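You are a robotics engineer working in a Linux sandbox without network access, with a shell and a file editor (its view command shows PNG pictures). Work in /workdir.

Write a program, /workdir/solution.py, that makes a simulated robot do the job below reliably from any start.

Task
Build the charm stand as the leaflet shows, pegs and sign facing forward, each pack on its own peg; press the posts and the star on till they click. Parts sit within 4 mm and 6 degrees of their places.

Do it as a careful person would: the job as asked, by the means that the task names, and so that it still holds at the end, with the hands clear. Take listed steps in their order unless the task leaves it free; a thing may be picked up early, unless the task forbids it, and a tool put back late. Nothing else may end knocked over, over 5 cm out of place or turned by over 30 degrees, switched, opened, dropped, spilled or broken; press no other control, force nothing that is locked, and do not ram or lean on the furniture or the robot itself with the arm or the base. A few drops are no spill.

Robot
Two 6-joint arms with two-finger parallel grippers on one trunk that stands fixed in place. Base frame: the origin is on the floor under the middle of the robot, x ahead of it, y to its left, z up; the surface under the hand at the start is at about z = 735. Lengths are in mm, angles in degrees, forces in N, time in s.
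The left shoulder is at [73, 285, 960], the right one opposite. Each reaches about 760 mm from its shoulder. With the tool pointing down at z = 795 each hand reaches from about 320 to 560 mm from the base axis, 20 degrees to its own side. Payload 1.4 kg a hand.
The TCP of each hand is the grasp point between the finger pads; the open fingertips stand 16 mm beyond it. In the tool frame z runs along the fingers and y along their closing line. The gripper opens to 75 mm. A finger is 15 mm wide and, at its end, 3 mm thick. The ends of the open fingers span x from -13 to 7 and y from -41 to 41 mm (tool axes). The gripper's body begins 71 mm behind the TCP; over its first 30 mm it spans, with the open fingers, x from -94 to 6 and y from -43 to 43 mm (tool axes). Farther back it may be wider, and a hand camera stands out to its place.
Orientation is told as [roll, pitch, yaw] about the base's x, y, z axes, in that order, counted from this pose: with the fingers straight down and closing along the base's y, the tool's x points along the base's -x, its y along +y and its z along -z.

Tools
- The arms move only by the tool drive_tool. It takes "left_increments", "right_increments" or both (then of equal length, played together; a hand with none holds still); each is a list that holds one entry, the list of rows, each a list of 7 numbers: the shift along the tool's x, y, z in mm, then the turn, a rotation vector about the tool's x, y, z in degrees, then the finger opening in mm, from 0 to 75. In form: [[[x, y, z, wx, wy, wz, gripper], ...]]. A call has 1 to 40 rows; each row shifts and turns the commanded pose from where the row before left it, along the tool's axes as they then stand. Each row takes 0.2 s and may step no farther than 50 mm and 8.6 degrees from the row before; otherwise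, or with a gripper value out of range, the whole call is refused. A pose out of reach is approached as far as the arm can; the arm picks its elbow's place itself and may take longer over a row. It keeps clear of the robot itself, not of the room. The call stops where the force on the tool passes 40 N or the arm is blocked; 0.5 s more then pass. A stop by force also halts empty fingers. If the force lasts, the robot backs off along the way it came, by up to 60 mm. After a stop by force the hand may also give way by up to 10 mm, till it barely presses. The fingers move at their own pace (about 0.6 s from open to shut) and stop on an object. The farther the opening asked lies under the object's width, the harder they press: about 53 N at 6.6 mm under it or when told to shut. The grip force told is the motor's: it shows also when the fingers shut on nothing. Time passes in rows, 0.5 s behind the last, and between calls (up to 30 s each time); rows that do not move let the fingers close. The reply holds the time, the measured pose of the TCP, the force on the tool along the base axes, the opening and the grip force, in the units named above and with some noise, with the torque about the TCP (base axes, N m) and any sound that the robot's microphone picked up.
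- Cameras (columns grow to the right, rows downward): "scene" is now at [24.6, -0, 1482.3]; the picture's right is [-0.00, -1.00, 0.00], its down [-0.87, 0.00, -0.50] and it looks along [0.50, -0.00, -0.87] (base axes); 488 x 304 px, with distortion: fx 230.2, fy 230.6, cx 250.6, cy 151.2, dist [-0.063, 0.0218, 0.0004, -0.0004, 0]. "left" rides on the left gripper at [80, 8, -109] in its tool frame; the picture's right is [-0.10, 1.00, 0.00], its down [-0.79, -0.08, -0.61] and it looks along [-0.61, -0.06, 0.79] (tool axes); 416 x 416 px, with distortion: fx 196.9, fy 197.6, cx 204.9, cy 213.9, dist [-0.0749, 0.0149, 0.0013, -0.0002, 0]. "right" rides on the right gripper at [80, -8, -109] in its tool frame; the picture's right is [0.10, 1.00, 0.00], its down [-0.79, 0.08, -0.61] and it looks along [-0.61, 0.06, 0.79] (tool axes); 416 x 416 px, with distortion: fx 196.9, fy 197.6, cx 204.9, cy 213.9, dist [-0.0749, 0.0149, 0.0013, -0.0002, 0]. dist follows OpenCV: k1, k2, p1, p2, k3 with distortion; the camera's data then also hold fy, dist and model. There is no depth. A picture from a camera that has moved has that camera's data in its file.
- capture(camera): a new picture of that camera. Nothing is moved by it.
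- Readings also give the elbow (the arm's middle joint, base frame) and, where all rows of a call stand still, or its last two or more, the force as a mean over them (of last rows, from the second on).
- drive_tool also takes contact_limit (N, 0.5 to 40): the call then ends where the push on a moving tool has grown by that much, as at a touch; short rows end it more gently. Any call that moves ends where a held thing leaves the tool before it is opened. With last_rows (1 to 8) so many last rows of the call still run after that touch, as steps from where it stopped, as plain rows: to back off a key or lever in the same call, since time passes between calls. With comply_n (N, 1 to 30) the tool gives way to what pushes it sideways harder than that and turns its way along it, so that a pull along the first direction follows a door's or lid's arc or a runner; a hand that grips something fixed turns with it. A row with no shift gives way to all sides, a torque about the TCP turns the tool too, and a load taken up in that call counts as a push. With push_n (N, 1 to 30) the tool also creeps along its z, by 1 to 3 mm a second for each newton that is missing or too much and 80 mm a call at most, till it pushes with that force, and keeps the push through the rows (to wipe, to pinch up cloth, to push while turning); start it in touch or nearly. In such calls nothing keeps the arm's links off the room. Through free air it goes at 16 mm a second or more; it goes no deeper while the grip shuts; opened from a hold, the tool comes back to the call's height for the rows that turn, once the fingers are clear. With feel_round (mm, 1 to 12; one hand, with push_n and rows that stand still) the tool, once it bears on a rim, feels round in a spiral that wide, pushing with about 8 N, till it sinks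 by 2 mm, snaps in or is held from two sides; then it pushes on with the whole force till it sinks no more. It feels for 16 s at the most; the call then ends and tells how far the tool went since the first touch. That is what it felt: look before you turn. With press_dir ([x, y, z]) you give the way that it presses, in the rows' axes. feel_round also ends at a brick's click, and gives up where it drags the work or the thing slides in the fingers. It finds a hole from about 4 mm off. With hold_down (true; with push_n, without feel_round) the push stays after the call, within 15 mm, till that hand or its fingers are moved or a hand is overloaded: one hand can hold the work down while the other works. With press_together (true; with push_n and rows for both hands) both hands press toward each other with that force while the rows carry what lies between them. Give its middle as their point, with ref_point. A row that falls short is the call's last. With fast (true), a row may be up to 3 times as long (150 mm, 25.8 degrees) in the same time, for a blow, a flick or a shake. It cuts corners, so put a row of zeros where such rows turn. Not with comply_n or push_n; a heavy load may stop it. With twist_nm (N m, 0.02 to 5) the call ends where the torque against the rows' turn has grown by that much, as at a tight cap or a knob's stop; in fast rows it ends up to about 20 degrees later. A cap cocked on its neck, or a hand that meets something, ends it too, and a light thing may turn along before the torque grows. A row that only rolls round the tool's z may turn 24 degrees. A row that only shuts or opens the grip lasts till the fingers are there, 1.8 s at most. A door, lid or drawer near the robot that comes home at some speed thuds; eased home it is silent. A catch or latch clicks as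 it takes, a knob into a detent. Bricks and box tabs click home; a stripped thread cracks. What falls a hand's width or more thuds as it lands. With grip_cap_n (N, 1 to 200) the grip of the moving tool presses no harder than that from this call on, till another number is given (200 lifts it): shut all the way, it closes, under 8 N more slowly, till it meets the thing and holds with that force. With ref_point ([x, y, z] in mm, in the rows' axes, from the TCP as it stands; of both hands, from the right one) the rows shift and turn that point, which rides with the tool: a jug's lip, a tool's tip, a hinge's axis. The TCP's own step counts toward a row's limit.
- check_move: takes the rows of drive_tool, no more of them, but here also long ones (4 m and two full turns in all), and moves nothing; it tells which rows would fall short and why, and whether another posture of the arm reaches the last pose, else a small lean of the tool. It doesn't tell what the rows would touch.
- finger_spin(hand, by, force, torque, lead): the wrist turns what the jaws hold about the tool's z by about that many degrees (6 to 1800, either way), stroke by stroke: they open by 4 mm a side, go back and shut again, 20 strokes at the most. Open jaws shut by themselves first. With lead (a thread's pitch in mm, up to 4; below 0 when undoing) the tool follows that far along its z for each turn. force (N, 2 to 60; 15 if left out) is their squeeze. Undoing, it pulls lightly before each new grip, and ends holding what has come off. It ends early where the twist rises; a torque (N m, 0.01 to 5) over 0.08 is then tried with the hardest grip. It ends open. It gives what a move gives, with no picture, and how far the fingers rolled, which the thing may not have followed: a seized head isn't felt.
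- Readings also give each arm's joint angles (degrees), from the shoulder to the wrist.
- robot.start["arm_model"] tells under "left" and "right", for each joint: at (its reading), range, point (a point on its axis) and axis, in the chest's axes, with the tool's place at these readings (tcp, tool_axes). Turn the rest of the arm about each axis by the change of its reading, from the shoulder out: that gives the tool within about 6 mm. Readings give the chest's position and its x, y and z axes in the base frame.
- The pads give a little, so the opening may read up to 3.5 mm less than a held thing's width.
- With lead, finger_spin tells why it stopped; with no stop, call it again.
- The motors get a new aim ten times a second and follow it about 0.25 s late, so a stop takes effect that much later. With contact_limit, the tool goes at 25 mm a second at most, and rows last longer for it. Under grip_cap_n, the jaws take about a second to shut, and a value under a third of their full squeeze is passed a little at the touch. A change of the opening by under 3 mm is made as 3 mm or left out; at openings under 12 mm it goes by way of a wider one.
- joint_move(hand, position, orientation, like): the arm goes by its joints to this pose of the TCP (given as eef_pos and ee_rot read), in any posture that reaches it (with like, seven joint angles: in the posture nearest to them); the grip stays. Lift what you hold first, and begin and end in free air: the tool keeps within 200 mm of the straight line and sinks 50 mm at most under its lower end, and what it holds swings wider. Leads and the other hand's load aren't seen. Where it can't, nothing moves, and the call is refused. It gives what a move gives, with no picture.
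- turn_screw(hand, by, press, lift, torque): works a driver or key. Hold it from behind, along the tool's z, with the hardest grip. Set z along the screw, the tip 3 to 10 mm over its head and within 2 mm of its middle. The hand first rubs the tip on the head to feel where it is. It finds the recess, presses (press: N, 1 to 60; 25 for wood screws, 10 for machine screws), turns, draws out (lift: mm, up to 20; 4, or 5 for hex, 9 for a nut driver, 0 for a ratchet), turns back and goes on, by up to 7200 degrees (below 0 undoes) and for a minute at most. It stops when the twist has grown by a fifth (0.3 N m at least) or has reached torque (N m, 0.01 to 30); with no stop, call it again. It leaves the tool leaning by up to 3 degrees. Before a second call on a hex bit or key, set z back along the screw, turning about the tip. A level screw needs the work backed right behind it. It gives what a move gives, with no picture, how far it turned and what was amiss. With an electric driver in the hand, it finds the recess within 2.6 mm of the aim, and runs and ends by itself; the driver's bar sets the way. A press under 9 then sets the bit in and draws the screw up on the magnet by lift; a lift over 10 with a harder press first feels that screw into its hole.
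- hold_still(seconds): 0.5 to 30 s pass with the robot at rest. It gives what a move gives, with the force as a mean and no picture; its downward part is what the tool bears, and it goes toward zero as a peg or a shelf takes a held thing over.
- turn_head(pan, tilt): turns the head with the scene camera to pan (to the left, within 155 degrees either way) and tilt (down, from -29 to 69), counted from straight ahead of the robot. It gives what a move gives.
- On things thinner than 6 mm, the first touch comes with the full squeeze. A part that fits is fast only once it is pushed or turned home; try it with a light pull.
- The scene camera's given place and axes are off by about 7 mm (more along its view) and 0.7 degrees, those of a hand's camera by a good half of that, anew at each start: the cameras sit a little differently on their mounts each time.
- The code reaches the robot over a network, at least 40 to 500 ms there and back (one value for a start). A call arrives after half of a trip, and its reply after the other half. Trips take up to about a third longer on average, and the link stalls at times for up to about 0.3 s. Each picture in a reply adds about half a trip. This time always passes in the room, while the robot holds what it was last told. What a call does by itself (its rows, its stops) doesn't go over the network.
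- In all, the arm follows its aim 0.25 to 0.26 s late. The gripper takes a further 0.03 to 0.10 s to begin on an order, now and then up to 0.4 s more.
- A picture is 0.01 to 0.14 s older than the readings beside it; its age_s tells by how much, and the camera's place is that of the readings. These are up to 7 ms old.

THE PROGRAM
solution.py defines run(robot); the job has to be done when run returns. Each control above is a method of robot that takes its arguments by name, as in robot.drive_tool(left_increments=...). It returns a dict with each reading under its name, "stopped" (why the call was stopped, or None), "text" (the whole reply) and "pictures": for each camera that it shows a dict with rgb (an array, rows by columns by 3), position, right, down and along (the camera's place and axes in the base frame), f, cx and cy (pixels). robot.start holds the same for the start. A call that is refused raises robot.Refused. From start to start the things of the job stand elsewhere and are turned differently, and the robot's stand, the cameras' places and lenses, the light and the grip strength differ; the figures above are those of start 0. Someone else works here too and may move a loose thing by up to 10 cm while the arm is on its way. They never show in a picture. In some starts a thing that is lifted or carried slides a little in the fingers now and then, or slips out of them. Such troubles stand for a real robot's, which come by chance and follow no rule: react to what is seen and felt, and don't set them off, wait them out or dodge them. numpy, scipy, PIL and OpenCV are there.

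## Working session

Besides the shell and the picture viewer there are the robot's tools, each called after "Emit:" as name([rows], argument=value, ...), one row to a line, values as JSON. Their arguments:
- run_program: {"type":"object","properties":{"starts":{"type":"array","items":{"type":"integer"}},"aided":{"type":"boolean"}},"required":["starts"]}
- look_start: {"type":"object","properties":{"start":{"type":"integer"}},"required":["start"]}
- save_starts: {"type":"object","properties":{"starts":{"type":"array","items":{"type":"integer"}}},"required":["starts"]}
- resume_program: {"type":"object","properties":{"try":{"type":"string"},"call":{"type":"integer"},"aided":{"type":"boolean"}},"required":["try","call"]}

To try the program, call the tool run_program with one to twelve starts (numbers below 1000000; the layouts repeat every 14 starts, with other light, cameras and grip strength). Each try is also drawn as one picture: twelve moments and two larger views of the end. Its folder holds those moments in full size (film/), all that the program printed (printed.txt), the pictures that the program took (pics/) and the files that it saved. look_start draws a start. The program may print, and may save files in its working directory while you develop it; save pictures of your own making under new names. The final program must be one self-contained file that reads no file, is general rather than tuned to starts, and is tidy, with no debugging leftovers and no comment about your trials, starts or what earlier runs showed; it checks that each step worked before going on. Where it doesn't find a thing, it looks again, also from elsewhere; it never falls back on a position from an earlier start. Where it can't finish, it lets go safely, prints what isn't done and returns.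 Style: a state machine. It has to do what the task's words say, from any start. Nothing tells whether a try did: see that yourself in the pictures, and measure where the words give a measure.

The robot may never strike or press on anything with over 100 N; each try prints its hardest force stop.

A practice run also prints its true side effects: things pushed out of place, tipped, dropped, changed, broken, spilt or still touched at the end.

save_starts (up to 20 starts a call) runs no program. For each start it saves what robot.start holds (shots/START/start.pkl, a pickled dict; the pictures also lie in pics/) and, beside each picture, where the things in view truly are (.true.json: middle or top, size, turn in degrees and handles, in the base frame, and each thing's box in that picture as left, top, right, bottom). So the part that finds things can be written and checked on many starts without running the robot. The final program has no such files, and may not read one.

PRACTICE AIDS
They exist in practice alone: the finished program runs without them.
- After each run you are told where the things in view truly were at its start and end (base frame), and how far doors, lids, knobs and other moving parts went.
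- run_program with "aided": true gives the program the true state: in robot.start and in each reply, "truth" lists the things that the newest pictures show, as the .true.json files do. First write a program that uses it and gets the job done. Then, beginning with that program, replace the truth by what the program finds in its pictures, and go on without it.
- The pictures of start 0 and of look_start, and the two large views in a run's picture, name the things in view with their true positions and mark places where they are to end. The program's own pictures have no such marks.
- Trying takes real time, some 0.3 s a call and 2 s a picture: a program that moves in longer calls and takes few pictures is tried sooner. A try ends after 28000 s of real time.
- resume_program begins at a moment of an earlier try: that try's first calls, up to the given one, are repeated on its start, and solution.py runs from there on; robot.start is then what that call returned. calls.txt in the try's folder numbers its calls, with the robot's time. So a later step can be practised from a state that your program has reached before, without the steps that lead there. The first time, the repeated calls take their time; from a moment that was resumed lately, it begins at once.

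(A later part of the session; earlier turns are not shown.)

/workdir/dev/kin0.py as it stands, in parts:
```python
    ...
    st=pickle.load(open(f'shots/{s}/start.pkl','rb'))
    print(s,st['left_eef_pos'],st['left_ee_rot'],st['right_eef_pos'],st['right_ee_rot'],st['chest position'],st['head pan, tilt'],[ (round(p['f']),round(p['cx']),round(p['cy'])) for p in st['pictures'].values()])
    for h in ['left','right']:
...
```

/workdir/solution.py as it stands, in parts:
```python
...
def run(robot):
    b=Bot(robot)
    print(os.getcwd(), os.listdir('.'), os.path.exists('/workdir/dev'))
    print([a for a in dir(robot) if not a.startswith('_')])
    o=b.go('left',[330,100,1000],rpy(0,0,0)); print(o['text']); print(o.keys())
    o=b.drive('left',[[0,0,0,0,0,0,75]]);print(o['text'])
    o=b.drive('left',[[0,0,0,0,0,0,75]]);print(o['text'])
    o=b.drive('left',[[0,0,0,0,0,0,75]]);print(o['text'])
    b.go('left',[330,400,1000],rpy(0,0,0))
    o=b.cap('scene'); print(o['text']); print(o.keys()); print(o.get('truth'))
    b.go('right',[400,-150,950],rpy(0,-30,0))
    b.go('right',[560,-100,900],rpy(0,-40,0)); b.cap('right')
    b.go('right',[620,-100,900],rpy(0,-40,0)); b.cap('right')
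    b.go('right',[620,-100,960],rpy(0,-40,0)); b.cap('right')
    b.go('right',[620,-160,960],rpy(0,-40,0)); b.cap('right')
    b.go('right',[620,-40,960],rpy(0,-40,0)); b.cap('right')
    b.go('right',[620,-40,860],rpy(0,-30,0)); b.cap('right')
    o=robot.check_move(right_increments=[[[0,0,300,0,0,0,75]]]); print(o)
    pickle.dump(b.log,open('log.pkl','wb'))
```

```bash
cd /workdir; cat > dev/kin.py <<'E'
import numpy as np, cv2, pickle, os, time
from scipy.spatial.transform import Rotation as Rot
np.set_printoptions(precision=2,suppress=True,linewidth=170)
R0=np.diag([-1.,1,-1])
def rpy(r,p,y): return Rot.from_euler('xyz',[r,p,y],degrees=True).as_matrix()@R0
def to_rpy(R): return Rot.from_matrix(R@R0.T).as_euler('xyz',degrees=True)
def rot(v): return cv2.Rodrigues(np.asarray(v,float))[0]
def rvec(R): return Rot.from_matrix(R).as_rotvec()
def T(R=np.eye(3),p=(0,0,0)):
    M=np.eye(4);M[:3,:3]=R;M[:3,3]=p;return M
def inv(M): return T(M[:3,:3].T,-M[:3,:3].T@M[:3,3])
def P(p,r=0,pi=0,y=0): return T(rpy(r,pi,y),p)
SIDE={'left':1,'right':-1}
LO=np.array([-148,-88,2,-88,2,-118.]);HI=np.array([173,118,175,88,178,118.])
def chain(h):
    s=SIDE[h];y=300*s
    pts=np.array([[60,y,919],[80,y,960],[80,y,1224],[325,y,1284],[399,y,1284],[434.3,y,1284.]])
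    ax=np.array([[0,0,-s],[0,1,0],[0,1,0],[0,1,0],[0,0,s],[-s,0,0.]])
    return pts,ax,T(np.array([[0,0,1],[0,1,0],[-1,0,0.]]),[565.3,y,1240])
Q0=np.array([0,0,90,0,90,0.])
def fk(h,q,full=False):
    pts,ax,M=chain(h);A=np.eye(4);ps=[];As=[]
    for i in range(6):
        ps.append(A[:3,:3]@pts[i]+A[:3,3]);As.append(A[:3,:3]@ax[i])
        R=rot(ax[i]*np.radians(q[i]-Q0[i]));A=A@T(R,pts[i]-R@pts[i])
    return (A@M,np.array(ps),np.array(As)) if full else A@M
def ik(h,M):
    s=SIDE[h];R=M[:3,:3];W=M[:3,3]-166.3*R[:,2]-44*R[:,0]
    az=np.arctan2(W[1]-300*s,W[0]-60);Rz=rot([0,0,-az]);z=Rz@R[:,2];x=Rz@R[:,0]
    lat=np.arcsin(np.clip(z[1],-1,1));pitch=np.arctan2(-z[2],z[0])
    xl=rot([0,0,-lat])@rot([0,-pitch,0])@x
    roll=np.arctan2(xl[1],-xl[2])
    r=np.hypot(W[0]-60,W[1]-300*s)-20-74*np.cos(pitch);v=W[2]-960+74*np.sin(pitch)
    l1,l2=264,np.hypot(245,60);d=np.hypot(r,v);c=(d*d-l1*l1-l2*l2)/(2*l1*l2)
    if abs(c)>1: return None
    b=np.arccos(c);q2=np.arctan2(r,v)-np.arctan2(l2*np.sin(b),l1+l2*np.cos(b));q3=b+np.arctan2(60,245)
    q=np.degrees([-s*az,q2,q3,pitch-q2-q3+np.pi/2,np.pi/2+s*lat,-s*roll])
    q[3]=(q[3]+180)%360-180
    return q
def margin(h,M):
    q=ik(h,M)
    if q is None: return -99
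    return min((q-LO).min(),(HI-q).min(),q[2]-14)
def joints(o,h): return np.array(o[h+'_joint angles'])[[0,1,3,4,5,6]]
def read(o,h): return T(rpy(*o[h+'_ee_rot']),o[h+'_eef_pos'])
def show(M): return '%s %s'%(np.round(M[:3,3],1),np.round(to_rpy(M[:3,:3]),1))
E
cat > tmp/t.py <<'E'
import sys;sys.path.insert(0,'dev')
from kin import *
L=pickle.load(open('runs/003_start0/log.pkl','rb'))
for o in L:
    if 'time' in o:
        for h in ['right','left']:
            q=joints(o,h);M=read(o,h)
            d=inv(M)@fk(h,q)
            print(h,d[:3,3],np.degrees(rvec(d[:3,:3])),ik(h,M)-q)
for h,ys in [('right',[-210,-110,10,110,160]),('left',[-100,0,50])]:
  for x in [455,505]:
    for y in ys:
        for z in [800,900,980]:
            print(h,x,y,z,[int(margin(h,P([x,y,z],0,-p,0))) for p in range(0,100,10)])
E
python3 tmp/t.py | cut -c1-150 | awk 'NR<8 || NR>24'
```

```text
right [-0.05 -0.06 -0.1 ] [ 0.07 -0.08  0.  ] [-0.03  0.07 -0.02  0.03 -0.06 -0.03]
left [ 0.21 -0.08  0.  ] [ 0.03  0.06 -0.  ] [ 0.    0.   -0.02 -0.02  0.06 -0.  ]
right [-0.05 -0.06 -0.1 ] [ 0.07 -0.08  0.  ] [-0.03  0.07 -0.02  0.03 -0.06 -0.03]
left [-0.22  0.29 -0.16] [-0.01 -0.04  0.  ] [ 0.04  0.02  0.02 -0.01 -0.03  0.04]
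right [-0.05 -0.06 -0.1 ] [ 0.07 -0.08  0.  ] [-0.03  0.07 -0.02  0.03 -0.06 -0.03]
left [-0.22  0.29 -0.16] [-0.01 -0.04  0.  ] [ 0.04  0.02  0.02 -0.01 -0.03  0.04]
right [-0.05 -0.06 -0.1 ] [ 0.07 -0.08  0.  ] [-0.03  0.07 -0.02  0.03 -0.06 -0.03]
right 455 -210 800 [34, 50, 66, 55, 45, 35, 27, 11, -12, -34]
right 455 -210 900 [15, 30, 45, 60, 54, 43, 33, 24, 18, -8]
right 455 -210 980 [-5, 12, 28, 42, 57, 56, 44, 34, 25, 18]
right 455 -110 800 [28, 44, 59, 67, 56, 47, 39, 25, 1, -21]
right 455 -110 900 [8, 25, 40, 55, 65, 54, 44, 36, 26, 0]
right 455 -110 980 [-99, 5, 22, 37, 52, 63, 55, 45, 36, 23]
right 455 10 800 [-99, 28, 45, 60, 61, 54, 47, 41, 22, -1]
right 455 10 900 [-99, -99, 25, 41, 57, 54, 47, 41, 36, 13]
right 455 10 980 [-99, -99, -99, 22, 39, 54, 47, 41, 36, 30]
right 455 110 800 [-99, -99, -99, 29, 48, 49, 41, 34, 29, 15]
right 455 110 900 [-99, -99, -99, -99, 33, 49, 41, 34, 29, 27]
right 455 110 980 [-99, -99, -99, -99, -99, 32, 41, 34, 29, 27]
right 455 160 800 [-99, -99, -99, -99, 12, 37, 39, 32, 27, 24]
right 455 160 900 [-99, -99, -99, -99, -99, 21, 39, 32, 27, 24]
right 455 160 980 [-99, -99, -99, -99, -99, -99, 22, 32, 27, 24]
right 505 -210 800 [23, 42, 59, 69, 57, 47, 39, 20, -2, -22]
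right 505 -210 900 [0, 22, 40, 57, 66, 54, 44, 35, 22, 0]
right 505 -210 980 [-99, 0, 22, 39, 56, 66, 54, 44, 35, 22]
right 505 -110 800 [11, 34, 52, 70, 68, 58, 50, 30, 8, -11]
right 505 -110 900 [-99, 13, 33, 51, 67, 65, 55, 46, 29, 6]
right 505 -110 980 [-99, -99, 13, 33, 50, 66, 61, 54, 45, 25]
right 505 10 800 [-99, -99, 32, 53, 63, 57, 51, 45, 26, 4]
right 505 10 900 [-99, -99, -99, 35, 53, 57, 51, 45, 41, 18]
right 505 10 980 [-99, -99, -99, -99, 35, 54, 51, 45, 41, 33]
right 505 110 800 [-99, -99, -99, -99, 27, 47, 45, 38, 34, 21]
right 505 110 900 [-99, -99, -99, -99, -99, 35, 45, 38, 34, 32]
right 505 110 980 [-99, -99, -99, -99, -99, -99, 38, 38, 34, 32]
right 505 160 800 [-99, -99, -99, -99, -99, 10, 36, 36, 31, 29]
right 505 160 900 [-99, -99, -99, -99, -99, -99, 25, 36, 31, 29]
right 505 160 980 [-99, -99, -99, -99, -99, -99, -99, 32, 31, 29]
left 455 -100 800 [-99, -99, -99, 35, 52, 49, 42, 35, 30, 13]
left 455 -100 900 [-99, -99, -99, 4, 38, 49, 42, 35, 30, 25]
left 455 -100 980 [-99, -99, -99, -99, -99, 38, 42, 35, 30, 27]
left 455 0 800 [-99, 30, 47, 62, 62, 54, 48, 42, 20, -3]
left 455 0 900 [-99, 6, 27, 43, 58, 54, 48, 42, 37, 12]
left 455 0 980 [-99, -99, 0, 24, 41, 54, 48, 42, 37, 29]
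left 455 50 800 [20, 38, 53, 68, 64, 57, 50, 35, 11, -11]
left 455 50 900 [-99, 18, 34, 49, 64, 58, 52, 46, 32, 6]
left 455 50 980 [-99, -99, 15, 31, 47, 58, 52, 46, 42, 25]
left 505 -100 800 [-99, -99, -99, -99, 34, 51, 45, 39, 35, 19]
left 505 -100 900 [-99, -99, -99, -99, 8, 40, 45, 39, 35, 30]
left 505 -100 980 [-99, -99, -99, -99, -99, 13, 43, 39, 35, 32]
left 505 0 800 [-99, -99, 36, 56, 64, 57, 51, 46, 24, 3]
left 505 0 900 [-99, -99, 3, 37, 55, 57, 51, 46, 41, 17]
left 505 0 980 [-99, -99, -99, 6, 37, 56, 51, 46, 42, 32]
left 505 50 800 [-99, 26, 46, 63, 66, 61, 55, 38, 17, -4]
left 505 50 900 [-99, -99, 26, 44, 61, 61, 55, 51, 35, 11]
left 505 50 980 [-99, -99, -99, 25, 44, 61, 55, 51, 47, 28]
```

```bash
cd /workdir; cat > dev/bot1.py <<'E'
class Bot:
    def __init__(s,robot):
        s.r=robot; s.last=robot.start; s.grip={'left':75,'right':75}; s.log=[]
        s.cmd={h:read(s.last,h) for h in SIDE}; s.truth=robot.start.get('truth'); s.n=0
    def rows(s,A,B,g,step=40,rstep=8):
        rv=rvec(A[:3,:3].T@B[:3,:3]);d=B[:3,3]-A[:3,3]
        n=int(max(1,np.ceil(np.linalg.norm(d)/step),np.ceil(np.degrees(np.linalg.norm(rv))/rstep)))
        out=[];R=A[:3,:3]
        for i in range(n):
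            out.append([float(x) for x in list(R.T@d/n)+list(np.degrees(rv)/n)+[g]]); R=R@rot(rv/n)
        return out
    def drive(s,h,rows,**k):
        s.last=s.r.drive_tool(**{h+'_increments':[rows]},**k); s.last['cmd']=dict(s.cmd); s.last['rows']=(h,rows,k); s.log.append(s.last); s.truth=s.last.get('truth'); return s.last
    def go(s,h,M,g=None,still=2,step=40,v=True,**k):
        if g is not None: s.grip[h]=g
        rows=s.rows(s.cmd[h],M,s.grip[h],step)+[[0,0,0,0,0,0,s.grip[h]]]*still
        s.cmd[h]=M
        o=s.drive(h,rows,**k)
        if v: s.say(h,'go '+show(M))
        return o
    def say(s,h,t):
        o=s.last;M=s.cmd[h];m=read(o,h);q=ik(h,M)
        print('%6.1f'%o['time'],h[0],t,'err',m[:3,3]-M[:3,3],'dq',None if q is None else np.round(joints(o,h)-q,1),'F',o.get(h+'_mean force',o[h+'_wrist_force']),'w',o[h+'_gripper_width'],o[h+'_grip_force'],o['stopped'] or '',{k:v for k,v in o.items() if 'sound' in k or 'hear' in k} or '')
    def cap(s,c,tag=''):
        o=s.r.capture(camera=c); o['at']=s.last; o['tag']=tag; o['cam']=c; s.log.append(o); s.truth=o.get('truth'); print('   pic',s.n,c,tag); s.n+=1; return o
    def save(s): pickle.dump(s.log,open('log.pkl','wb'))
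def aim(target,pitch,yaw,off):
    R=rpy(0,-pitch,yaw); return T(R,np.array(target)-R@np.array(off,float))
E
cat dev/kin.py dev/bot1.py > solution.py; cat >> solution.py <<'E'
def run(robot):
    b=Bot(robot)
    def view(h,t,pitch,yaw,off,tag,via=True):
        M=aim(t,pitch,yaw,off)
        if margin(h,M)<3: print('skip',tag,pitch,yaw); return
        if via:
            U=b.cmd[h].copy();U[2,3]=max(U[2,3],900);V=M.copy();V[2,3]=max(V[2,3],900)
            if margin(h,U)>2: b.go(h,U,still=0,v=False)
            if margin(h,V)>2: b.go(h,V,still=0,v=False)
        b.go(h,M);b.cap(h,tag)
    b.go('right',P([300,-450,980],0,-20,0))
    for pitch,yaw,off in [(0,0,(20,0,60)),(20,0,(30,0,60)),(40,0,(50,0,70)),(30,-30,(30,0,60))]:
        view('left',[433,-60,755],pitch,yaw,off,'foot')
    for pitch,yaw,off in [(0,0,(10,0,30)),(30,0,(30,0,30)),(-20,0,(0,0,40)),(20,-50,(30,0,30))]:
        view('left',[455,10,755],pitch,yaw,off,'stud')
    for pitch,yaw,off in [(0,22,(10,0,60)),(-20,22,(0,0,50)),(30,22,(30,0,40)),(0,-40,(20,0,40)),(20,-60,(20,0,30))]:
        view('left',[325,214,745],pitch,yaw,off,'rail')
    for pitch,yaw,off in [(20,-8,(20,0,50)),(40,-8,(40,0,60)),(10,-8,(0,0,50)),(30,-50,(20,0,50))]:
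        view('left',[626,154,765],pitch,yaw,off,'sign')
    view('left',[575,160,765],0,0,(0,0,50),'sign')
    b.go('left',P([330,400,1000],0,0,0)); b.cap('scene')
    for pitch,yaw,off in [(0,0,(20,0,50)),(30,0,(45,0,25)),(20,50,(40,0,30)),(-20,0,(0,0,60))]:
        view('right',[305,-247,775],pitch,yaw,off,'pack')
    for pitch,yaw,off in [(30,-7,(45,0,45)),(20,-7,(20,0,60)),(45,-7,(55,0,35)),(30,-45,(40,0,45))]:
        view('right',[593,-505,790],pitch,yaw,off,'post')
    for pitch,yaw,off in [(30,27,(35,0,35)),(15,27,(20,0,40)),(30,0,(35,0,35))]:
        view('right',[552,-218,760],pitch,yaw,off,'star')
    b.save()
E
```

```text
(no output)
```

Emit:
run_program(starts=[0])

```text
start 0: the program ran to its end; ended at 114 s after 86 calls; force stops 0; side effects: none; picture: runs/004_start0/film.png
truly, at the start (base frame, mm): peg rail middle [325.0, 214.0, 742.0], turned -68.0 degrees; red bear pack middle [459.0, -271.0, 768.0], turned -91.0 degrees; yellow bear pack middle [305.0, -247.0, 768.0], turned -98.0 degrees; blue bear pack middle [512.0, -401.0, 768.0], turned -89.0 degrees; peg rail middle [497.0, 219.0, 742.0], turned -83.0 degrees; pink heart pack middle [346.0, -306.0, 768.0], turned -122.0 degrees; purple heart pack middle [409.0, -320.0, 768.0], turned -82.0 degrees; green heart pack middle [283.0, -402.0, 768.0], turned -86.0 degrees; header sign middle [626.0, 154.0, 757.0], turned -98.0 degrees; square post middle [616.0, -239.0, 782.0], turned -112.0 degrees; square post middle [550.0, -289.0, 782.0], turned -54.0 degrees; square post middle [683.0, -296.0, 782.0], turned -125.0 degrees; square post middle [593.0, -505.0, 782.0], turned -97.0 degrees; star topper middle [552.0, -218.0, 754.0], turned -63.0 degrees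; stand foot middle [433.0, -100.0, 751.0], turned -90.0 degrees
truly, at the end (base frame, mm): peg rail middle [325.0, 214.0, 742.0], turned -68.0 degrees; red bear pack middle [459.0, -271.0, 768.0], turned -91.0 degrees; yellow bear pack middle [305.0, -247.0, 768.0], turned -98.0 degrees; blue bear pack middle [512.0, -401.0, 768.0], turned -89.0 degrees; peg rail middle [497.0, 219.0, 742.0], turned -83.0 degrees; pink heart pack middle [346.0, -306.0, 768.0], turned -122.0 degrees; purple heart pack middle [409.0, -320.0, 768.0], turned -82.0 degrees; green heart pack middle [283.0, -402.0, 768.0], turned -86.0 degrees; header sign middle [626.0, 154.0, 757.0], turned -98.0 degrees; square post middle [616.0, -239.0, 782.0], turned -112.0 degrees; square post middle [550.0, -289.0, 782.0], turned -54.0 degrees; square post middle [683.0, -296.0, 782.0], turned -125.0 degrees; square post middle [593.0, -505.0, 782.0], turned -97.0 degrees; star topper middle [552.0, -218.0, 754.0], turned -63.0 degrees; stand foot middle [433.0, -100.0, 751.0], turned -90.0 degrees; leaflet middle [801.0, -30.0, 868.0], turned -92.0 degrees
 l go [340.3 201.1 785. ] [  0.   0. -40.] err [-1.32  1.46  1.2 ] dq [ 0.1 -0.3  0.3  0.2  0.6  0.8] F [-0.2, 0.15, -0.08] w 75.0 0.1  
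   pic 8 left rail
  53.5 l go [329.3 206.6 780. ] [  0. -20. -60.] err [-1.27  1.69  0.97] dq [ 0.1 -0.4  0.1  0.5  0.7  0.6] F [-0.04, -0.39, 0.32] w 75.0 0.2  
   pic 9 left rail
skip sign 20 -8
  59.1 l go [618.2 155.1 836.7] [  0. -40.  -8.] err [-2.05 -0.5   1.13] dq [-0.  -0.3  0.   0.6 -0.4 -0.4] F [0.02, 0.02, 0.48] w 75.0 0.1  
   pic 10 left sign
skip sign 10 -8
  62.9 l go [621.1 159.9 818.3] [  0. -30. -50.] err [2.64 0.12 2.3 ] dq [ 0.1 -0.6  0.9 -1.3  0.5  0.7] F [-0.88, -0.01, 0.08] w 75.0 0.2  
   pic 11 left sign
skip sign 0 0
  66.6 l go [ 330.  400. 1000.] [0. 0. 0.] err [ 0.5 -0.9 -5.1] dq [ 0.1 -0.2  1.3 -1.3 -0.3 -0.3] F [0.24, 0.31, -0.47] w 75.0 0.0  
   pic 12 scene 
  71.5 r go [ 325. -247.  825.] [0. 0. 0.] err [-2.8 -1.   1.2] dq [-0.1 -0.8  0.7 -0.1 -0.2 -0.3] F [-0.1, 0.03, 0.1] w 75.0 0.1  
   pic 13 right pack
  76.3 r go [ 331.5 -247.   819.2] [  0. -30.   0.] err [0.63 1.3  0.35] dq [ 0.2  0.3 -0.5  0.5 -0.  -0.1] F [0.22, -0.27, 0.44] w 75.0 0.0  
   pic 14 right pack
  81.9 r go [ 322.6 -226.1  816.9] [  0. -20.  50.] err [-1.87 -1.43 -0.37] dq [ 0.  -0.2  0.2  0.1  0.5  0.7] F [0.17, 0.07, 0.41] w 75.0 0.1  
   pic 15 right pack
  87.5 r go [ 325.5 -247.   831.4] [ 0. 20.  0.] err [-1.02 -0.1   2.42] dq [-0.1 -0.5  0.1  0.3 -0.3 -0.4] F [0.08, 0.24, 0.3] w 75.0 0.1  
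   pic 16 right pack
  92.2 r go [ 609.3 -507.   851.5] [  0. -30.  -7.] err [ 0.05 -0.89  2.73] dq [ 0.1  0.6 -1.8  1.4  0.5  0.6] F [-0.57, 0.35, 0.34] w 75.0 0.2  
   pic 17 right post
skip post 20 -7
  95.2 r go [ 607.  -506.7  853.6] [  0. -45.  -7.] err [-3.04 -0.88  0.76] dq [-0.1 -0.5  0.6  0.1  0.4 -0.3] F [-0.12, 0.55, 0.86] w 75.0 0.0  
   pic 18 right post
  99.1 r go [ 601.6 -513.6  849. ] [  0. -30. -45.] err [ 3.22 -0.92  5.83] dq [-0.1 -1.1  1.3 -1.6 -0.6 -0.6] F [-1.08, 0.3, 0.04] w 75.0 0.0  
   pic 19 right post
 103.8 r go [ 563.4 -212.2  807.8] [ -0. -30.  27.] err [-2.31 -2.62  0.39] dq [-0.1 -0.3  0.3  0.3  0.4  0.2] F [-0.56, 0.22, 0.32] w 75.0 0.2  
   pic 20 right star
 108.8 r go [ 560.  -213.9  803.8] [  0. -15.  27.] err [-1.69 -0.47  2.09] dq [-0.1  0.  -0.7  1.1 -0.4  0.3] F [-2.24, -0.42, 0.18] w 75.0 0.1  
   pic 21 right star
 113.9 r go [ 564.8 -218.   807.8] [  0. -30.   0.] err [-1.61 -1.9   3.09] dq [-0.3 -0.5  0.1  0.7 -0.4 -0.3] F [0.4, 0.43, 0.47] w 75.0 0.1  
   pic 22 right star
```

```bash
cd /workdir; cat > dev/sheet.py <<'E'
import sys,cv2,pickle,numpy as np
run=sys.argv[1]; idx=eval(sys.argv[2]); k=float(sys.argv[3]); nc=int(sys.argv[4]); crop=eval(sys.argv[5]) if len(sys.argv)>5 else (0,120,416,416)
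L=[o for o in pickle.load(open(f'runs/{run}/log.pkl','rb')) if 'cam' in o]
ims=[]
for i in idx:
    o=L[i];im=o['pictures'][o['cam']]['rgb'][:,:,::-1]
    if o['cam']!='scene': im=im[::-1,::-1]
    else: im=cv2.copyMakeBorder(im,112,0,0,0,0)[:,36:452]
    l,t,r,b=crop
    im=cv2.resize(np.ascontiguousarray(im[t:b,l:r]),None,fx=k,fy=k,interpolation=cv2.INTER_CUBIC)
    cv2.putText(im,f"{i} {o['tag']}",(4,16),0,0.6,(0,255,255),2); ims.append(im)
while len(ims)%nc: ims.append(ims[0]*0)
cv2.imwrite('tmp/a.png',np.vstack([np.hstack(ims[i:i+nc]) for i in range(0,len(ims),nc)]))
E
python3 dev/sheet.py 004_start0 "range(12)" 1.5 3
```

```text
(no output)
```

View /workdir/tmp/a.png

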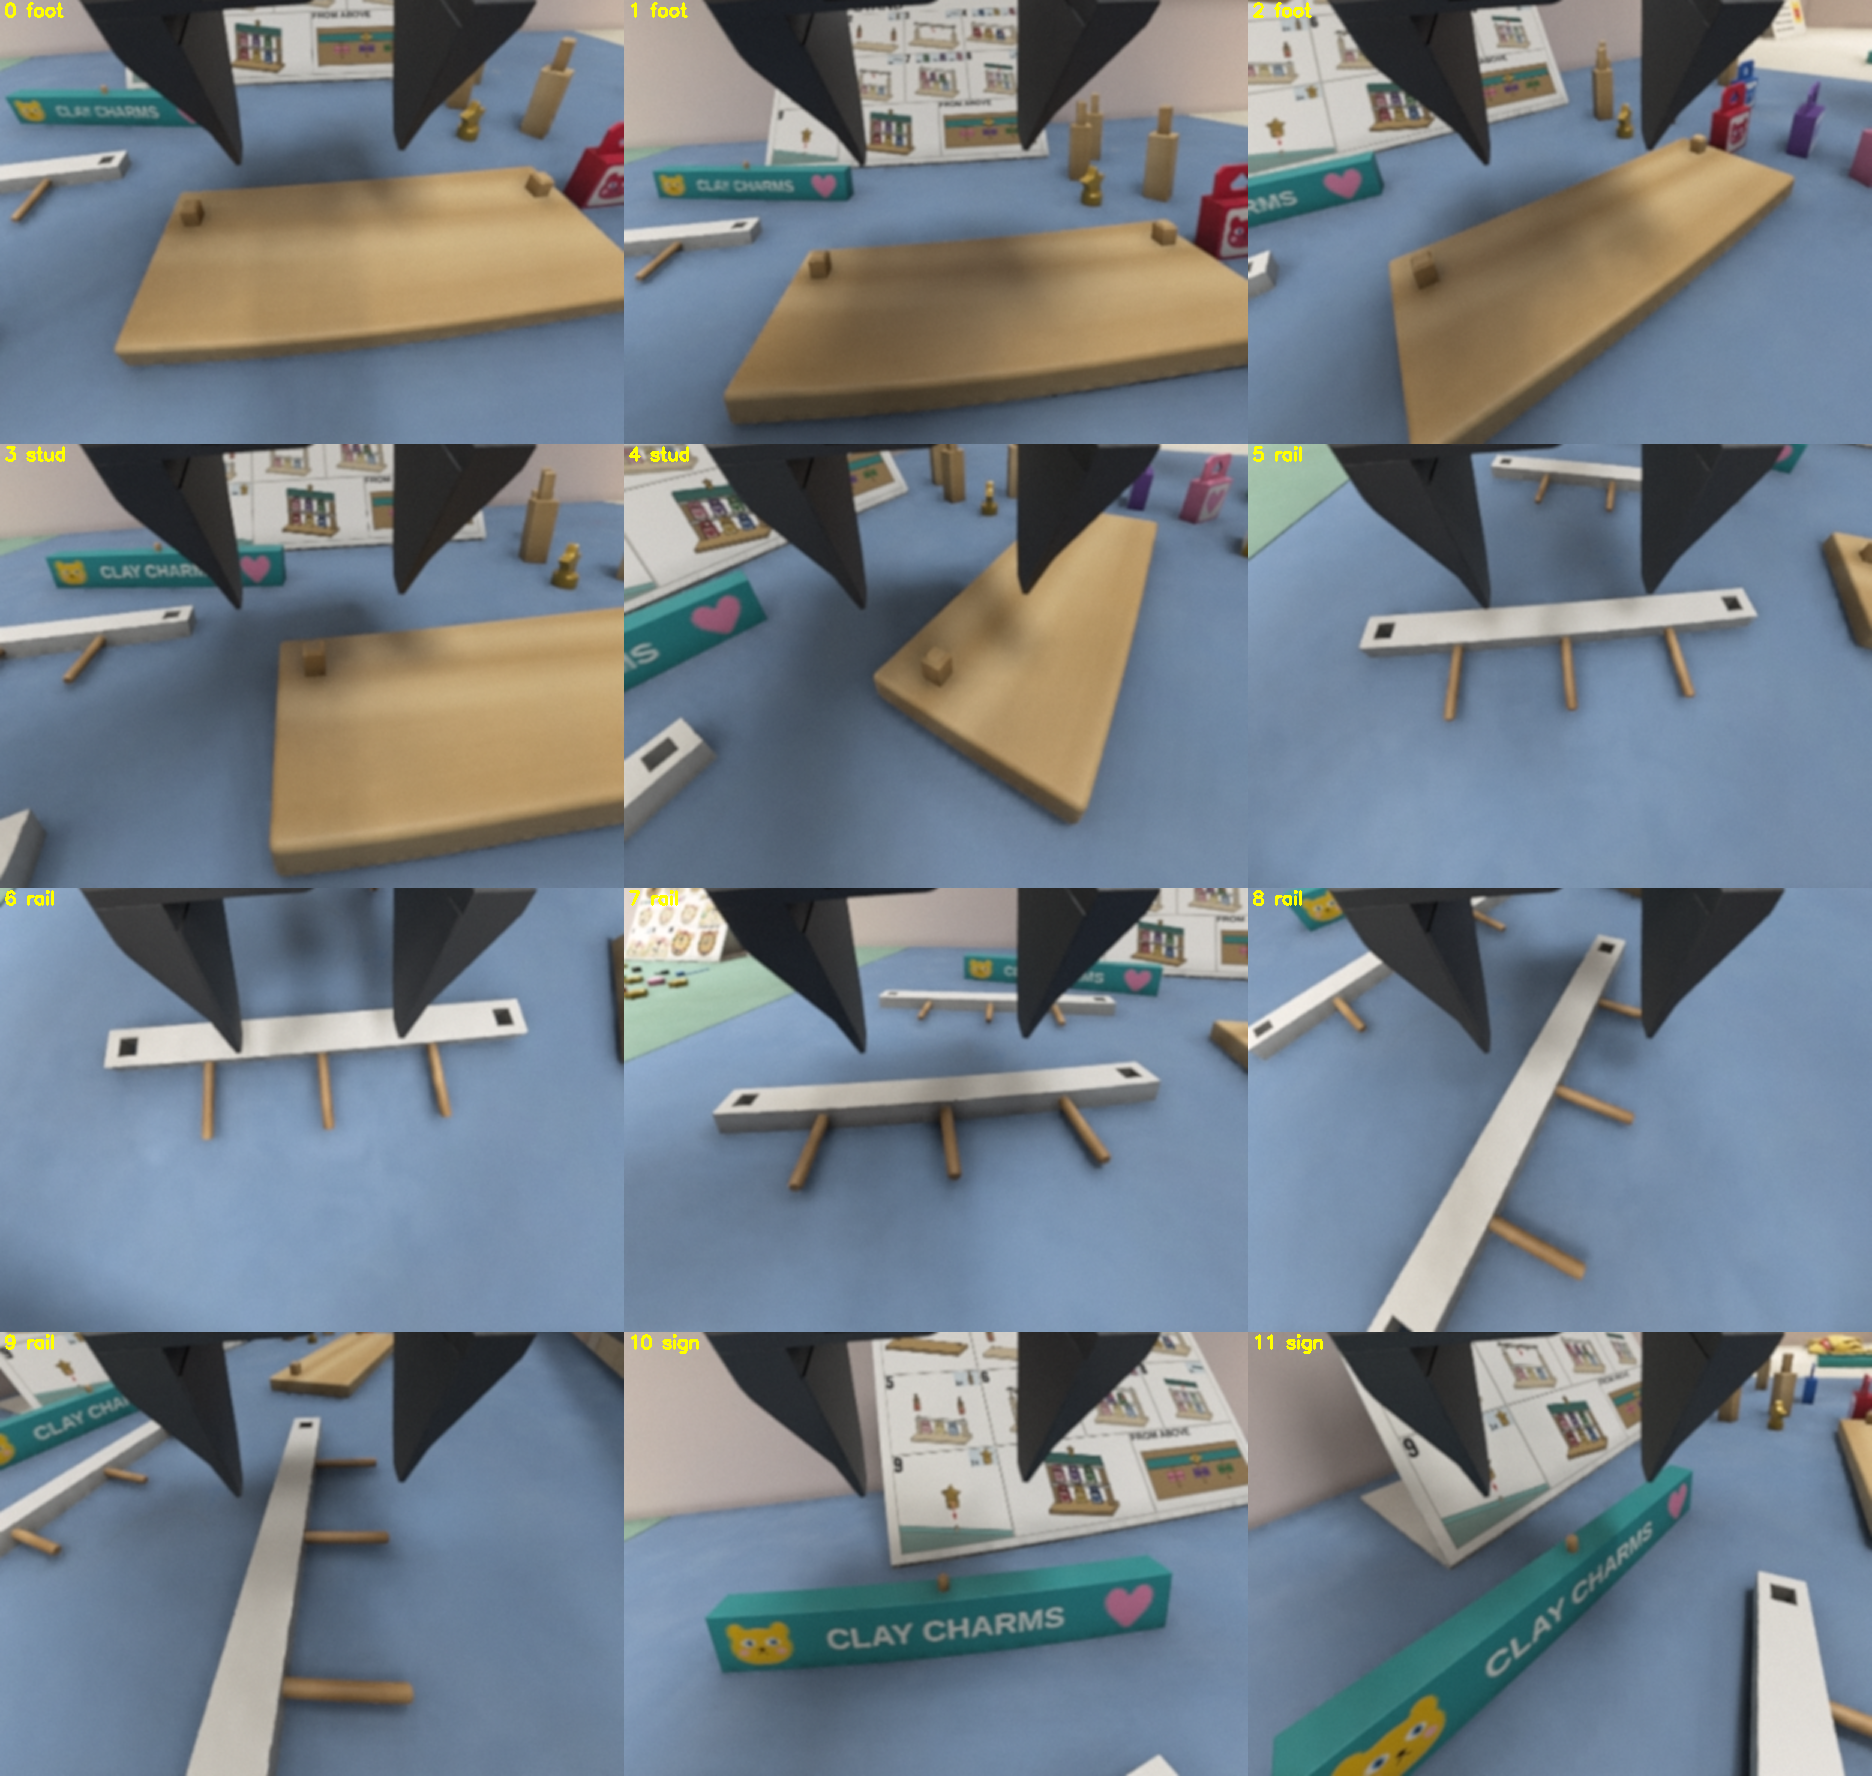

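```bash
cd /workdir; python3 dev/sheet.py 004_start0 "[13,14,15,16,17,18,19,20,21]" 3 3 "(110,190,320,380)"
```

```text
(no output)
```

View /workdir/tmp/a.png

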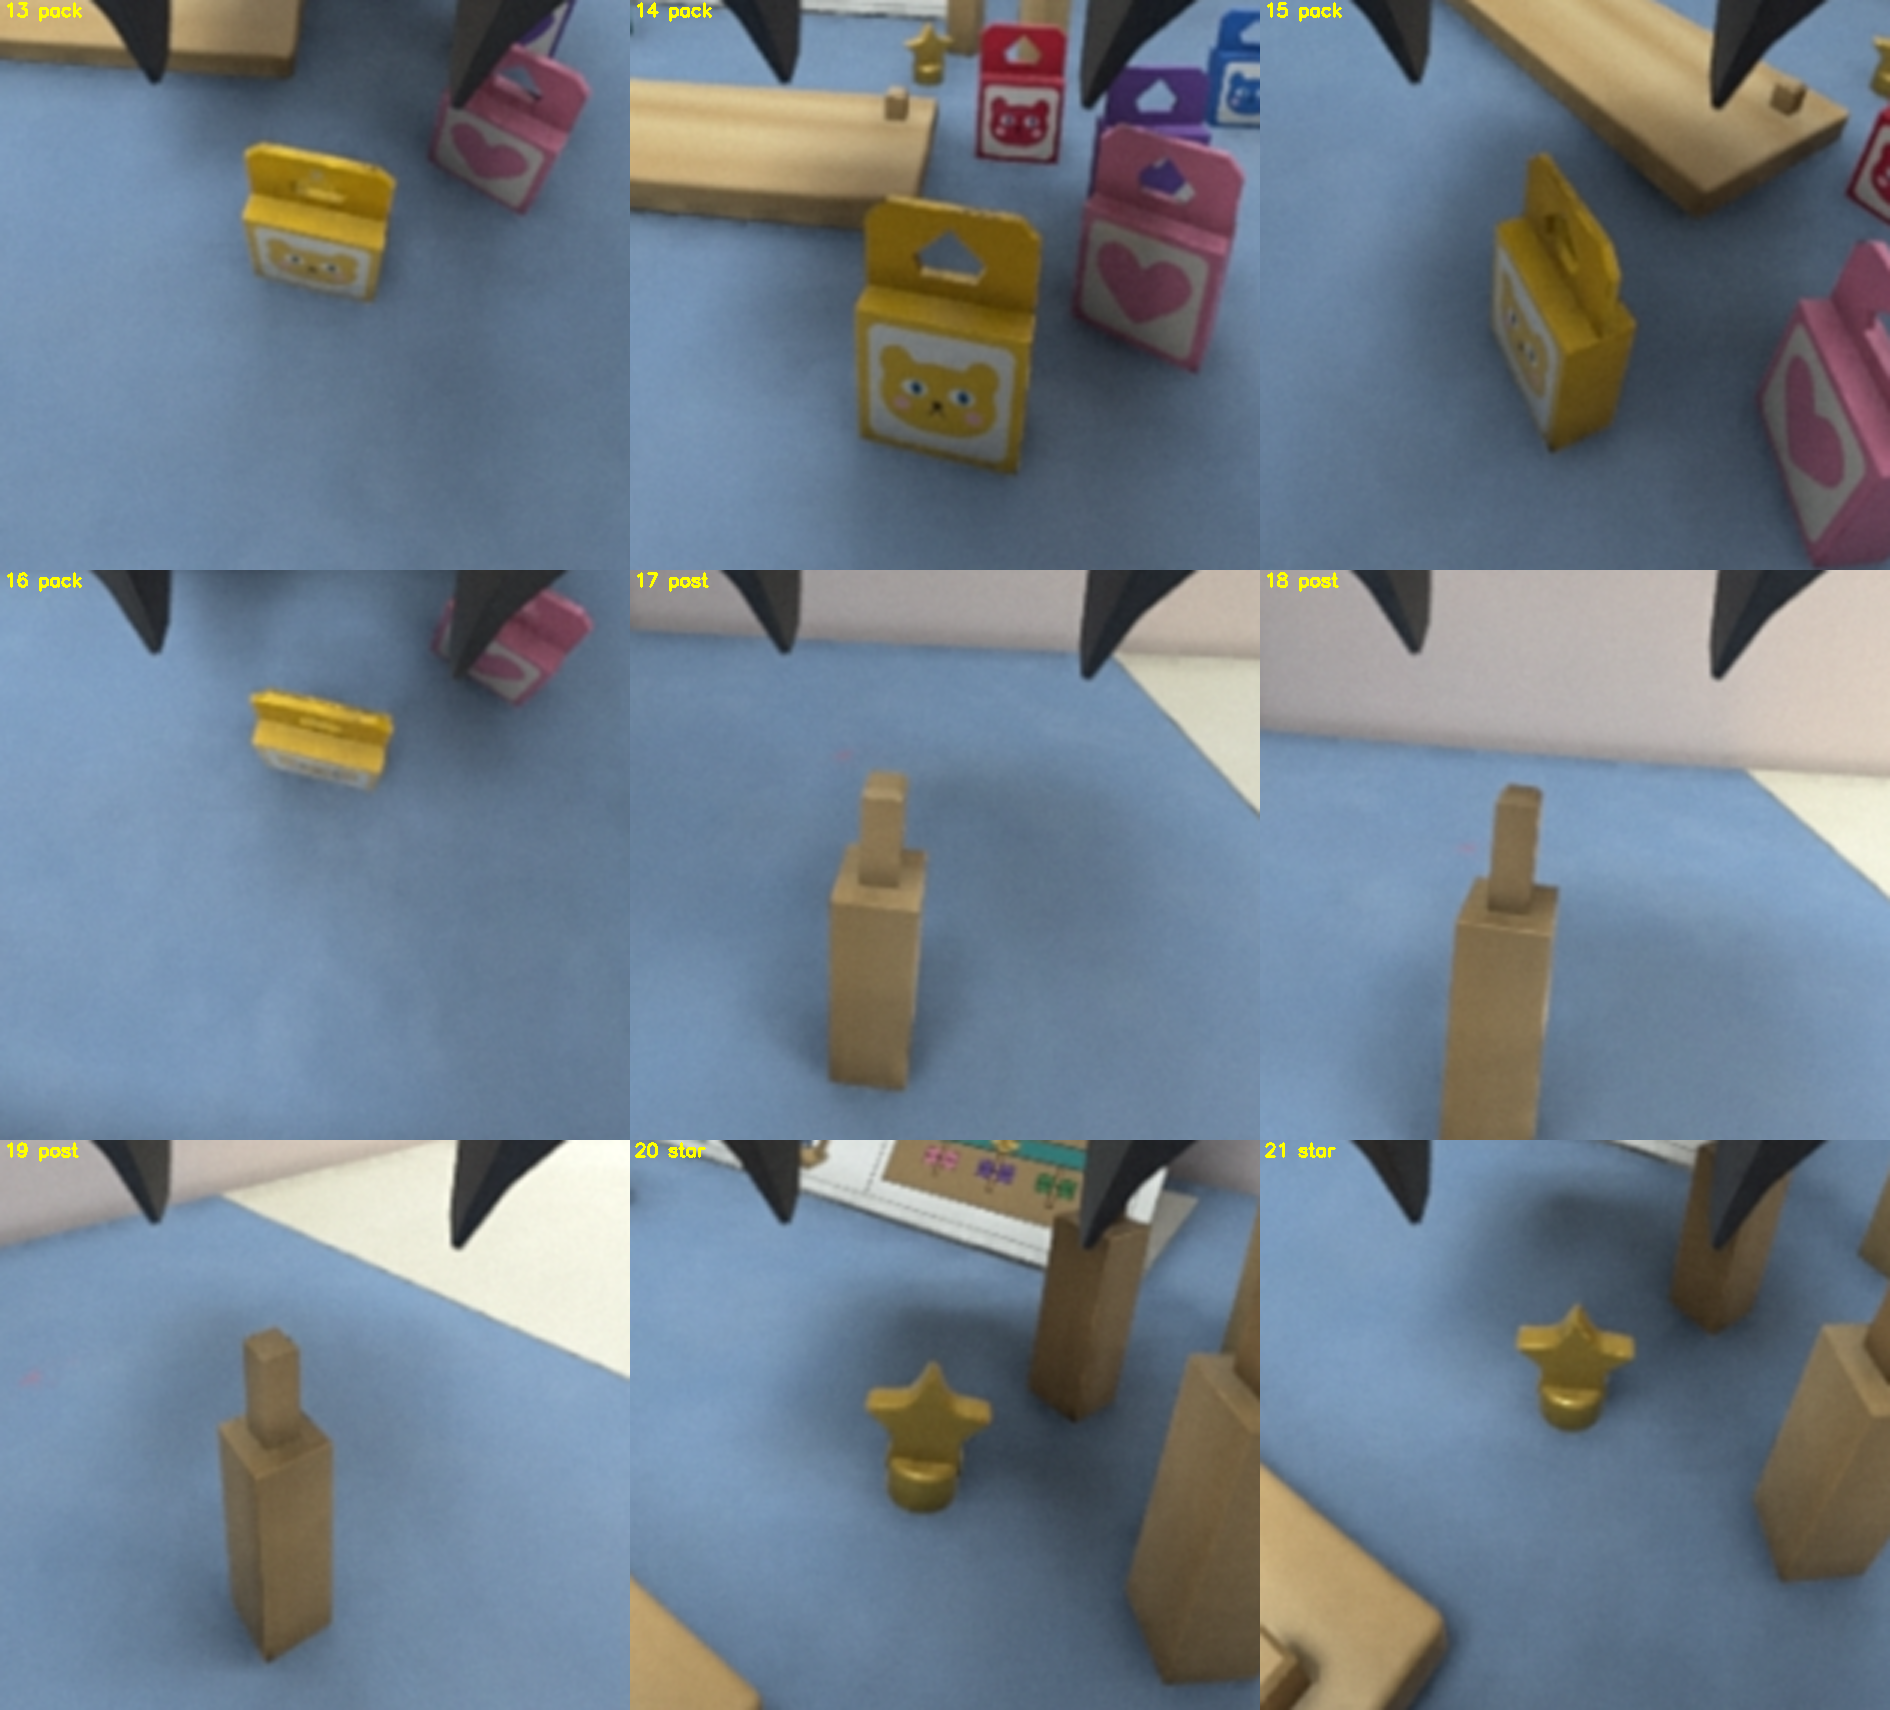

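```bash
cd /workdir
cat > dev/vis0.py <<'E'
import sys;sys.path.insert(0,'/workdir/dev')
from kin import *
import json
class Cam:
    def __init__(s,p):
        s.f=np.array([p['f'],p.get('fy',p['f'])]);s.c=np.array([p['cx'],p['cy']]);s.d=np.array(p['dist'],float)
        R=np.array([p['right'],p['down'],p['along']]).T;u,_,v=np.linalg.svd(R);s.T=T(u@v,p['position'])
        s.rgb=p['rgb'];s.h,s.w=s.rgb.shape[:2]
        s.img=s.rgb.astype(np.float32)
    def proj(s,X):
        z=np.maximum(X[...,2],1e-3);x=X[...,0]/z;y=X[...,1]/z;r2=np.minimum(x*x+y*y,4);k1,k2,p1,p2,k3=s.d
        g=1+r2*(k1+r2*(k2+r2*k3))
        return np.stack([x*g+2*p1*x*y+p2*(r2+2*x*x),y*g+p1*(r2+2*y*y)+2*p2*x*y],-1)*s.f+s.c
    def ray(s,uv):
        K=np.array([[s.f[0],0,s.c[0]],[0,s.f[1],s.c[1]],[0,0,1]])
        p=cv2.undistortPoints(np.asarray(uv,float).reshape(-1,1,2),K,s.d).reshape(-1,2)
        return np.c_[p,np.ones(len(p))]
def tf(M,X): return np.asarray(X)@M[:3,:3].T+M[:3,3]
def dT(v): return T(rot(v[3:]),v[:3])
class Shape:
    """convex pieces + edges"""
    def __init__(s): s.A=[];s.B=[];s.N1=[];s.N2=[];s.smooth=[];s.solids=[];s.tag=[]
    def edge(s,a,b,n1,n2,smooth=False,tag=''):
        s.A.append(np.array(a,float));s.B.append(np.array(b,float));s.N1.append(np.array(n1,float));s.N2.append(np.array(n2,float));s.smooth.append(smooth);s.tag.append(tag)
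    def prism(s,poly,lo,hi,M=np.eye(4),smooth=False,solid=True,caps=(1,1),tag='',sides=True):
        poly=np.array(poly,float);n=len(poly);R=M[:3,:3];e=np.roll(poly,-1,0)-poly
        N=np.c_[e[:,1],-e[:,0],np.zeros(n)];N/=np.linalg.norm(N,axis=1)[:,None];N=N@R.T;z=R[:,2]
        L=tf(M,np.c_[poly,np.full(n,lo)]);H=tf(M,np.c_[poly,np.full(n,hi)])
        for i in range(n):
            j=(i+1)%n
            if caps[0]: s.edge(L[i],L[j],N[i],-z,tag=tag+'lo')
            if caps[1]: s.edge(H[i],H[j],N[i],z,tag=tag+'hi')
            if sides: s.edge(L[i],H[i],N[i],N[i-1],smooth,tag=tag+'side')
        if solid: s.solids.append(np.r_[np.c_[N,(N*L).sum(1)],[[*z,z@H[0]]],[[*-z,-z@L[0]]]])
        return s
    def decal(s,poly,M,tag='decal'):
        Q=tf(M,np.c_[poly,np.zeros(len(poly))])
        for i in range(len(Q)): s.edge(Q[i],Q[(i+1)%len(Q)],M[:3,2],M[:3,2],tag=tag)
        return s
    def done(s):
        for k in ['A','B','N1','N2','smooth','tag']: setattr(s,k,np.array(getattr(s,k)))
        return s
def rect(a,b,x=0,y=0): return np.array([[-a,-b],[a,-b],[a,b],[-a,b]])/2+[x,y]
def circ(r,x=0,y=0,n=16): t=np.arange(n)*2*np.pi/n; return np.c_[np.cos(t),np.sin(t)]*r/np.cos(np.pi/n/1.4)+[x,y]
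FRONT=np.array([[0,0,-1],[-1,0,0],[0,1,0.]])   # (right, up, toward viewer) seen from the robot
def front(x=0,y=0,z=0): return T(FRONT,(x,y,z))
D=dict(fL=260,fW=100,fH=20,sx=22,sy=110,sw=10,sh=12,
       pw=22,ph=68,tw=10,pH=94,
       rL=250,rW=20,rH=14,hw=12,hy=110,gy=62,gr=3,gl=44,gz=7,gt=0,
       nL=250,nW=20,nH=36,nr=3,nh=8,
       kW=40,kD=18,kH=42,kt=3,kT=66,kc=4,lw=34,lz=21,h0=47,h1=51,h2=59,hb=5,hm=8,
       cr=10,ch=12,sR=17,sr=8,sz=22,st=8)
def shapes(d):
    S={}
    s=Shape().prism(rect(d['fW'],d['fL']),0,d['fH'])
    for k in(-1,1): s.prism(rect(d['sw'],d['sw'],d['sx'],k*d['sy']),d['fH'],d['fH']+d['sh'],tag='stud')
    S['foot']=s.done()
    S['post']=Shape().prism(rect(d['pw'],d['pw']),0,d['ph']).prism(rect(d['tw'],d['tw']),d['ph'],d['pH'],tag='ten').done()
    s=Shape().prism(rect(d['rW'],d['rL']),0,d['rH'])
    for k in(-1,1): s.decal(rect(d['hw'],d['hw'],0,k*d['hy']),T(p=(0,0,d['rH'])))
    for k in(-1,0,1): s.prism(circ(d['gr']),0,d['gl'],T(rot([0,np.radians(d['gt']),0]),(-d['rW']/2,k*d['gy'],d['gz']))@front(),smooth=True,caps=(0,1),tag='peg')
    S['rail']=s.done()
    S['sign']=Shape().prism(rect(d['nW'],d['nL']),0,d['nH']).prism(circ(d['nr']),d['nH'],d['nH']+d['nh'],smooth=True,tag='stud').done()
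    w=d['kW']/2;c=d['kc']
    s=Shape().prism(rect(d['kD'],d['kW']),0,d['kH']).prism([[-w,d['kH']],[w,d['kH']],[w,d['kT']-c],[w-c,d['kT']],[c-w,d['kT']],[-w,d['kT']-c]],-d['kt']/2,d['kt']/2,front(),tag='tab')
    s.decal(rect(d['lw'],d['lw'],0,d['lz']),front(-d['kD']/2),'label')
    s.decal([[-d['hb'],d['h0']],[d['hb'],d['h0']],[d['hm'],d['h1']],[0,d['h2']],[-d['hm'],d['h1']]],front(-d['kt']/2),'hole')
    S['pack']=s.done()
    t=np.pi/2+np.arange(10)*np.pi/5;r=np.tile([d['sR'],d['sr']],5)
    S['star']=Shape().prism(circ(d['cr']),0,d['ch'],smooth=True).prism(np.c_[r*np.cos(t),r*np.sin(t)+d['sz']],-d['st']/2,d['st']/2,front(),solid=False,tag='star').done()
    return S
KIND={'stand foot':'foot','peg rail':'rail','header sign':'sign','square post':'post','star topper':'star'}
def truth_objs(things):
    out=[]
    for t in things:
        k=KIND.get(t['name'],'pack' if 'pack' in t['name'] else None)
        if k is None: continue
        M=T(rot([0,0,np.radians(t['yaw']+90)]),[*t['centre'][:2],t['foot_top_z'][0]])
        if k=='rail': M=M@T(p=(22,0,0))
        out.append([k,M,t['name']])
    return out
def start_truth(s):
    Tt={}
    for c in ['scene','left','right']:
        for t in json.load(open(f'/workdir/shots/{s%14}/pics/000_{c}.true.json'))['things']: Tt[(t['name'],tuple(t['centre']))]=t
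    return truth_objs([Tt[k] for k in sorted(Tt)])
def hidden(X,solids):
    """X in camera frame; solids: plane arrays in the camera frame"""
    out=np.zeros(len(X),bool);L=np.linalg.norm(X,axis=1)
    for pl in solids:
        den=X@pl[:,:3].T;d=pl[:,3]-0.15
        with np.errstate(divide='ignore',invalid='ignore'): t=d/den
        tin=np.where(den<0,t,0).max(1);tout=np.where(den>0,t,1).min(1)
        out|=tin<np.minimum(tout,1)
    return out
def planes(M,pl):
    n=pl[:,:3]@M[:3,:3].T;return np.c_[n,pl[:,3]+n@M[:3,3]]
def sample(cam,sh,M,solids,step=3):
    """visible edge samples; M: object in camera frame. returns edge idx, fraction"""
    eye=inv(M)[:3,3];v=eye-(sh.A+sh.B)/2;v/=np.linalg.norm(v,axis=1)[:,None]
    f1=(sh.N1*v).sum(1);f2=(sh.N2*v).sum(1)
    ok=np.where(sh.smooth,f1*f2<0,np.maximum(f1,f2)>0)
    a,b=tf(M,sh.A),tf(M,sh.B);ok&=(np.maximum(a[:,2],b[:,2])>20)
    n=np.clip(np.round(np.linalg.norm(cam.proj(a)-cam.proj(b),axis=1)/step),1,100).astype(int)*ok
    e=np.repeat(np.arange(len(n)),n);t=(np.arange(len(e))-np.repeat(np.cumsum(n)-n,n)+.5)/n[e]
    X=a[e]+(b-a)[e]*t[:,None];u=cam.proj(X)
    k=(X[:,2]>20)&(u>4).all(1)&(u<[cam.w-5,cam.h-5]).all(1)
    e,t,X=e[k],t[k],X[k];k=~hidden(X,solids)
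    return e[k],t[k],(f1*f2<0)[e[k]]
def overlay(cam,Tc,objs,S,k=3,pts=None):
    im=cv2.resize(np.ascontiguousarray(cam.rgb[:,:,::-1]),None,fx=k,fy=k,interpolation=cv2.INTER_CUBIC)
    sol=[planes(inv(Tc)@M,p) for o,M,*_ in objs for p in S[o].solids]
    for o,M,*_ in objs:
        sh=S[o];Mc=inv(Tc)@M;e,t,_=sample(cam,sh,Mc,sol,step=6/k)
        for u in cam.proj(tf(Mc,sh.A[e]+(sh.B-sh.A)[e]*t[:,None])): 
            x,y=np.round((u+.5)*k-.5).astype(int);im[y:y+2,x:x+2]=(0,0,255) if o!='pack' else (0,255,0)
    return im
E
cat > tmp/t.py <<'E'
import sys;sys.path.insert(0,'dev')
from vis0 import *
L=[o for o in pickle.load(open('runs/004_start0/log.pkl','rb')) if 'cam' in o]
S=shapes(D);objs=start_truth(0);ims=[]
for i in [1,6,10,14,17,20]:
    c=Cam(L[i]['pictures'][L[i]['cam']]);ims.append(overlay(c,c.T,objs,S,1.5)[::-1,::-1][180:])
cv2.imwrite('tmp/a.png',np.vstack([np.hstack(ims[:3]),np.hstack(ims[3:])]))
E
python3 tmp/t.py
```

```text
(no output)
```

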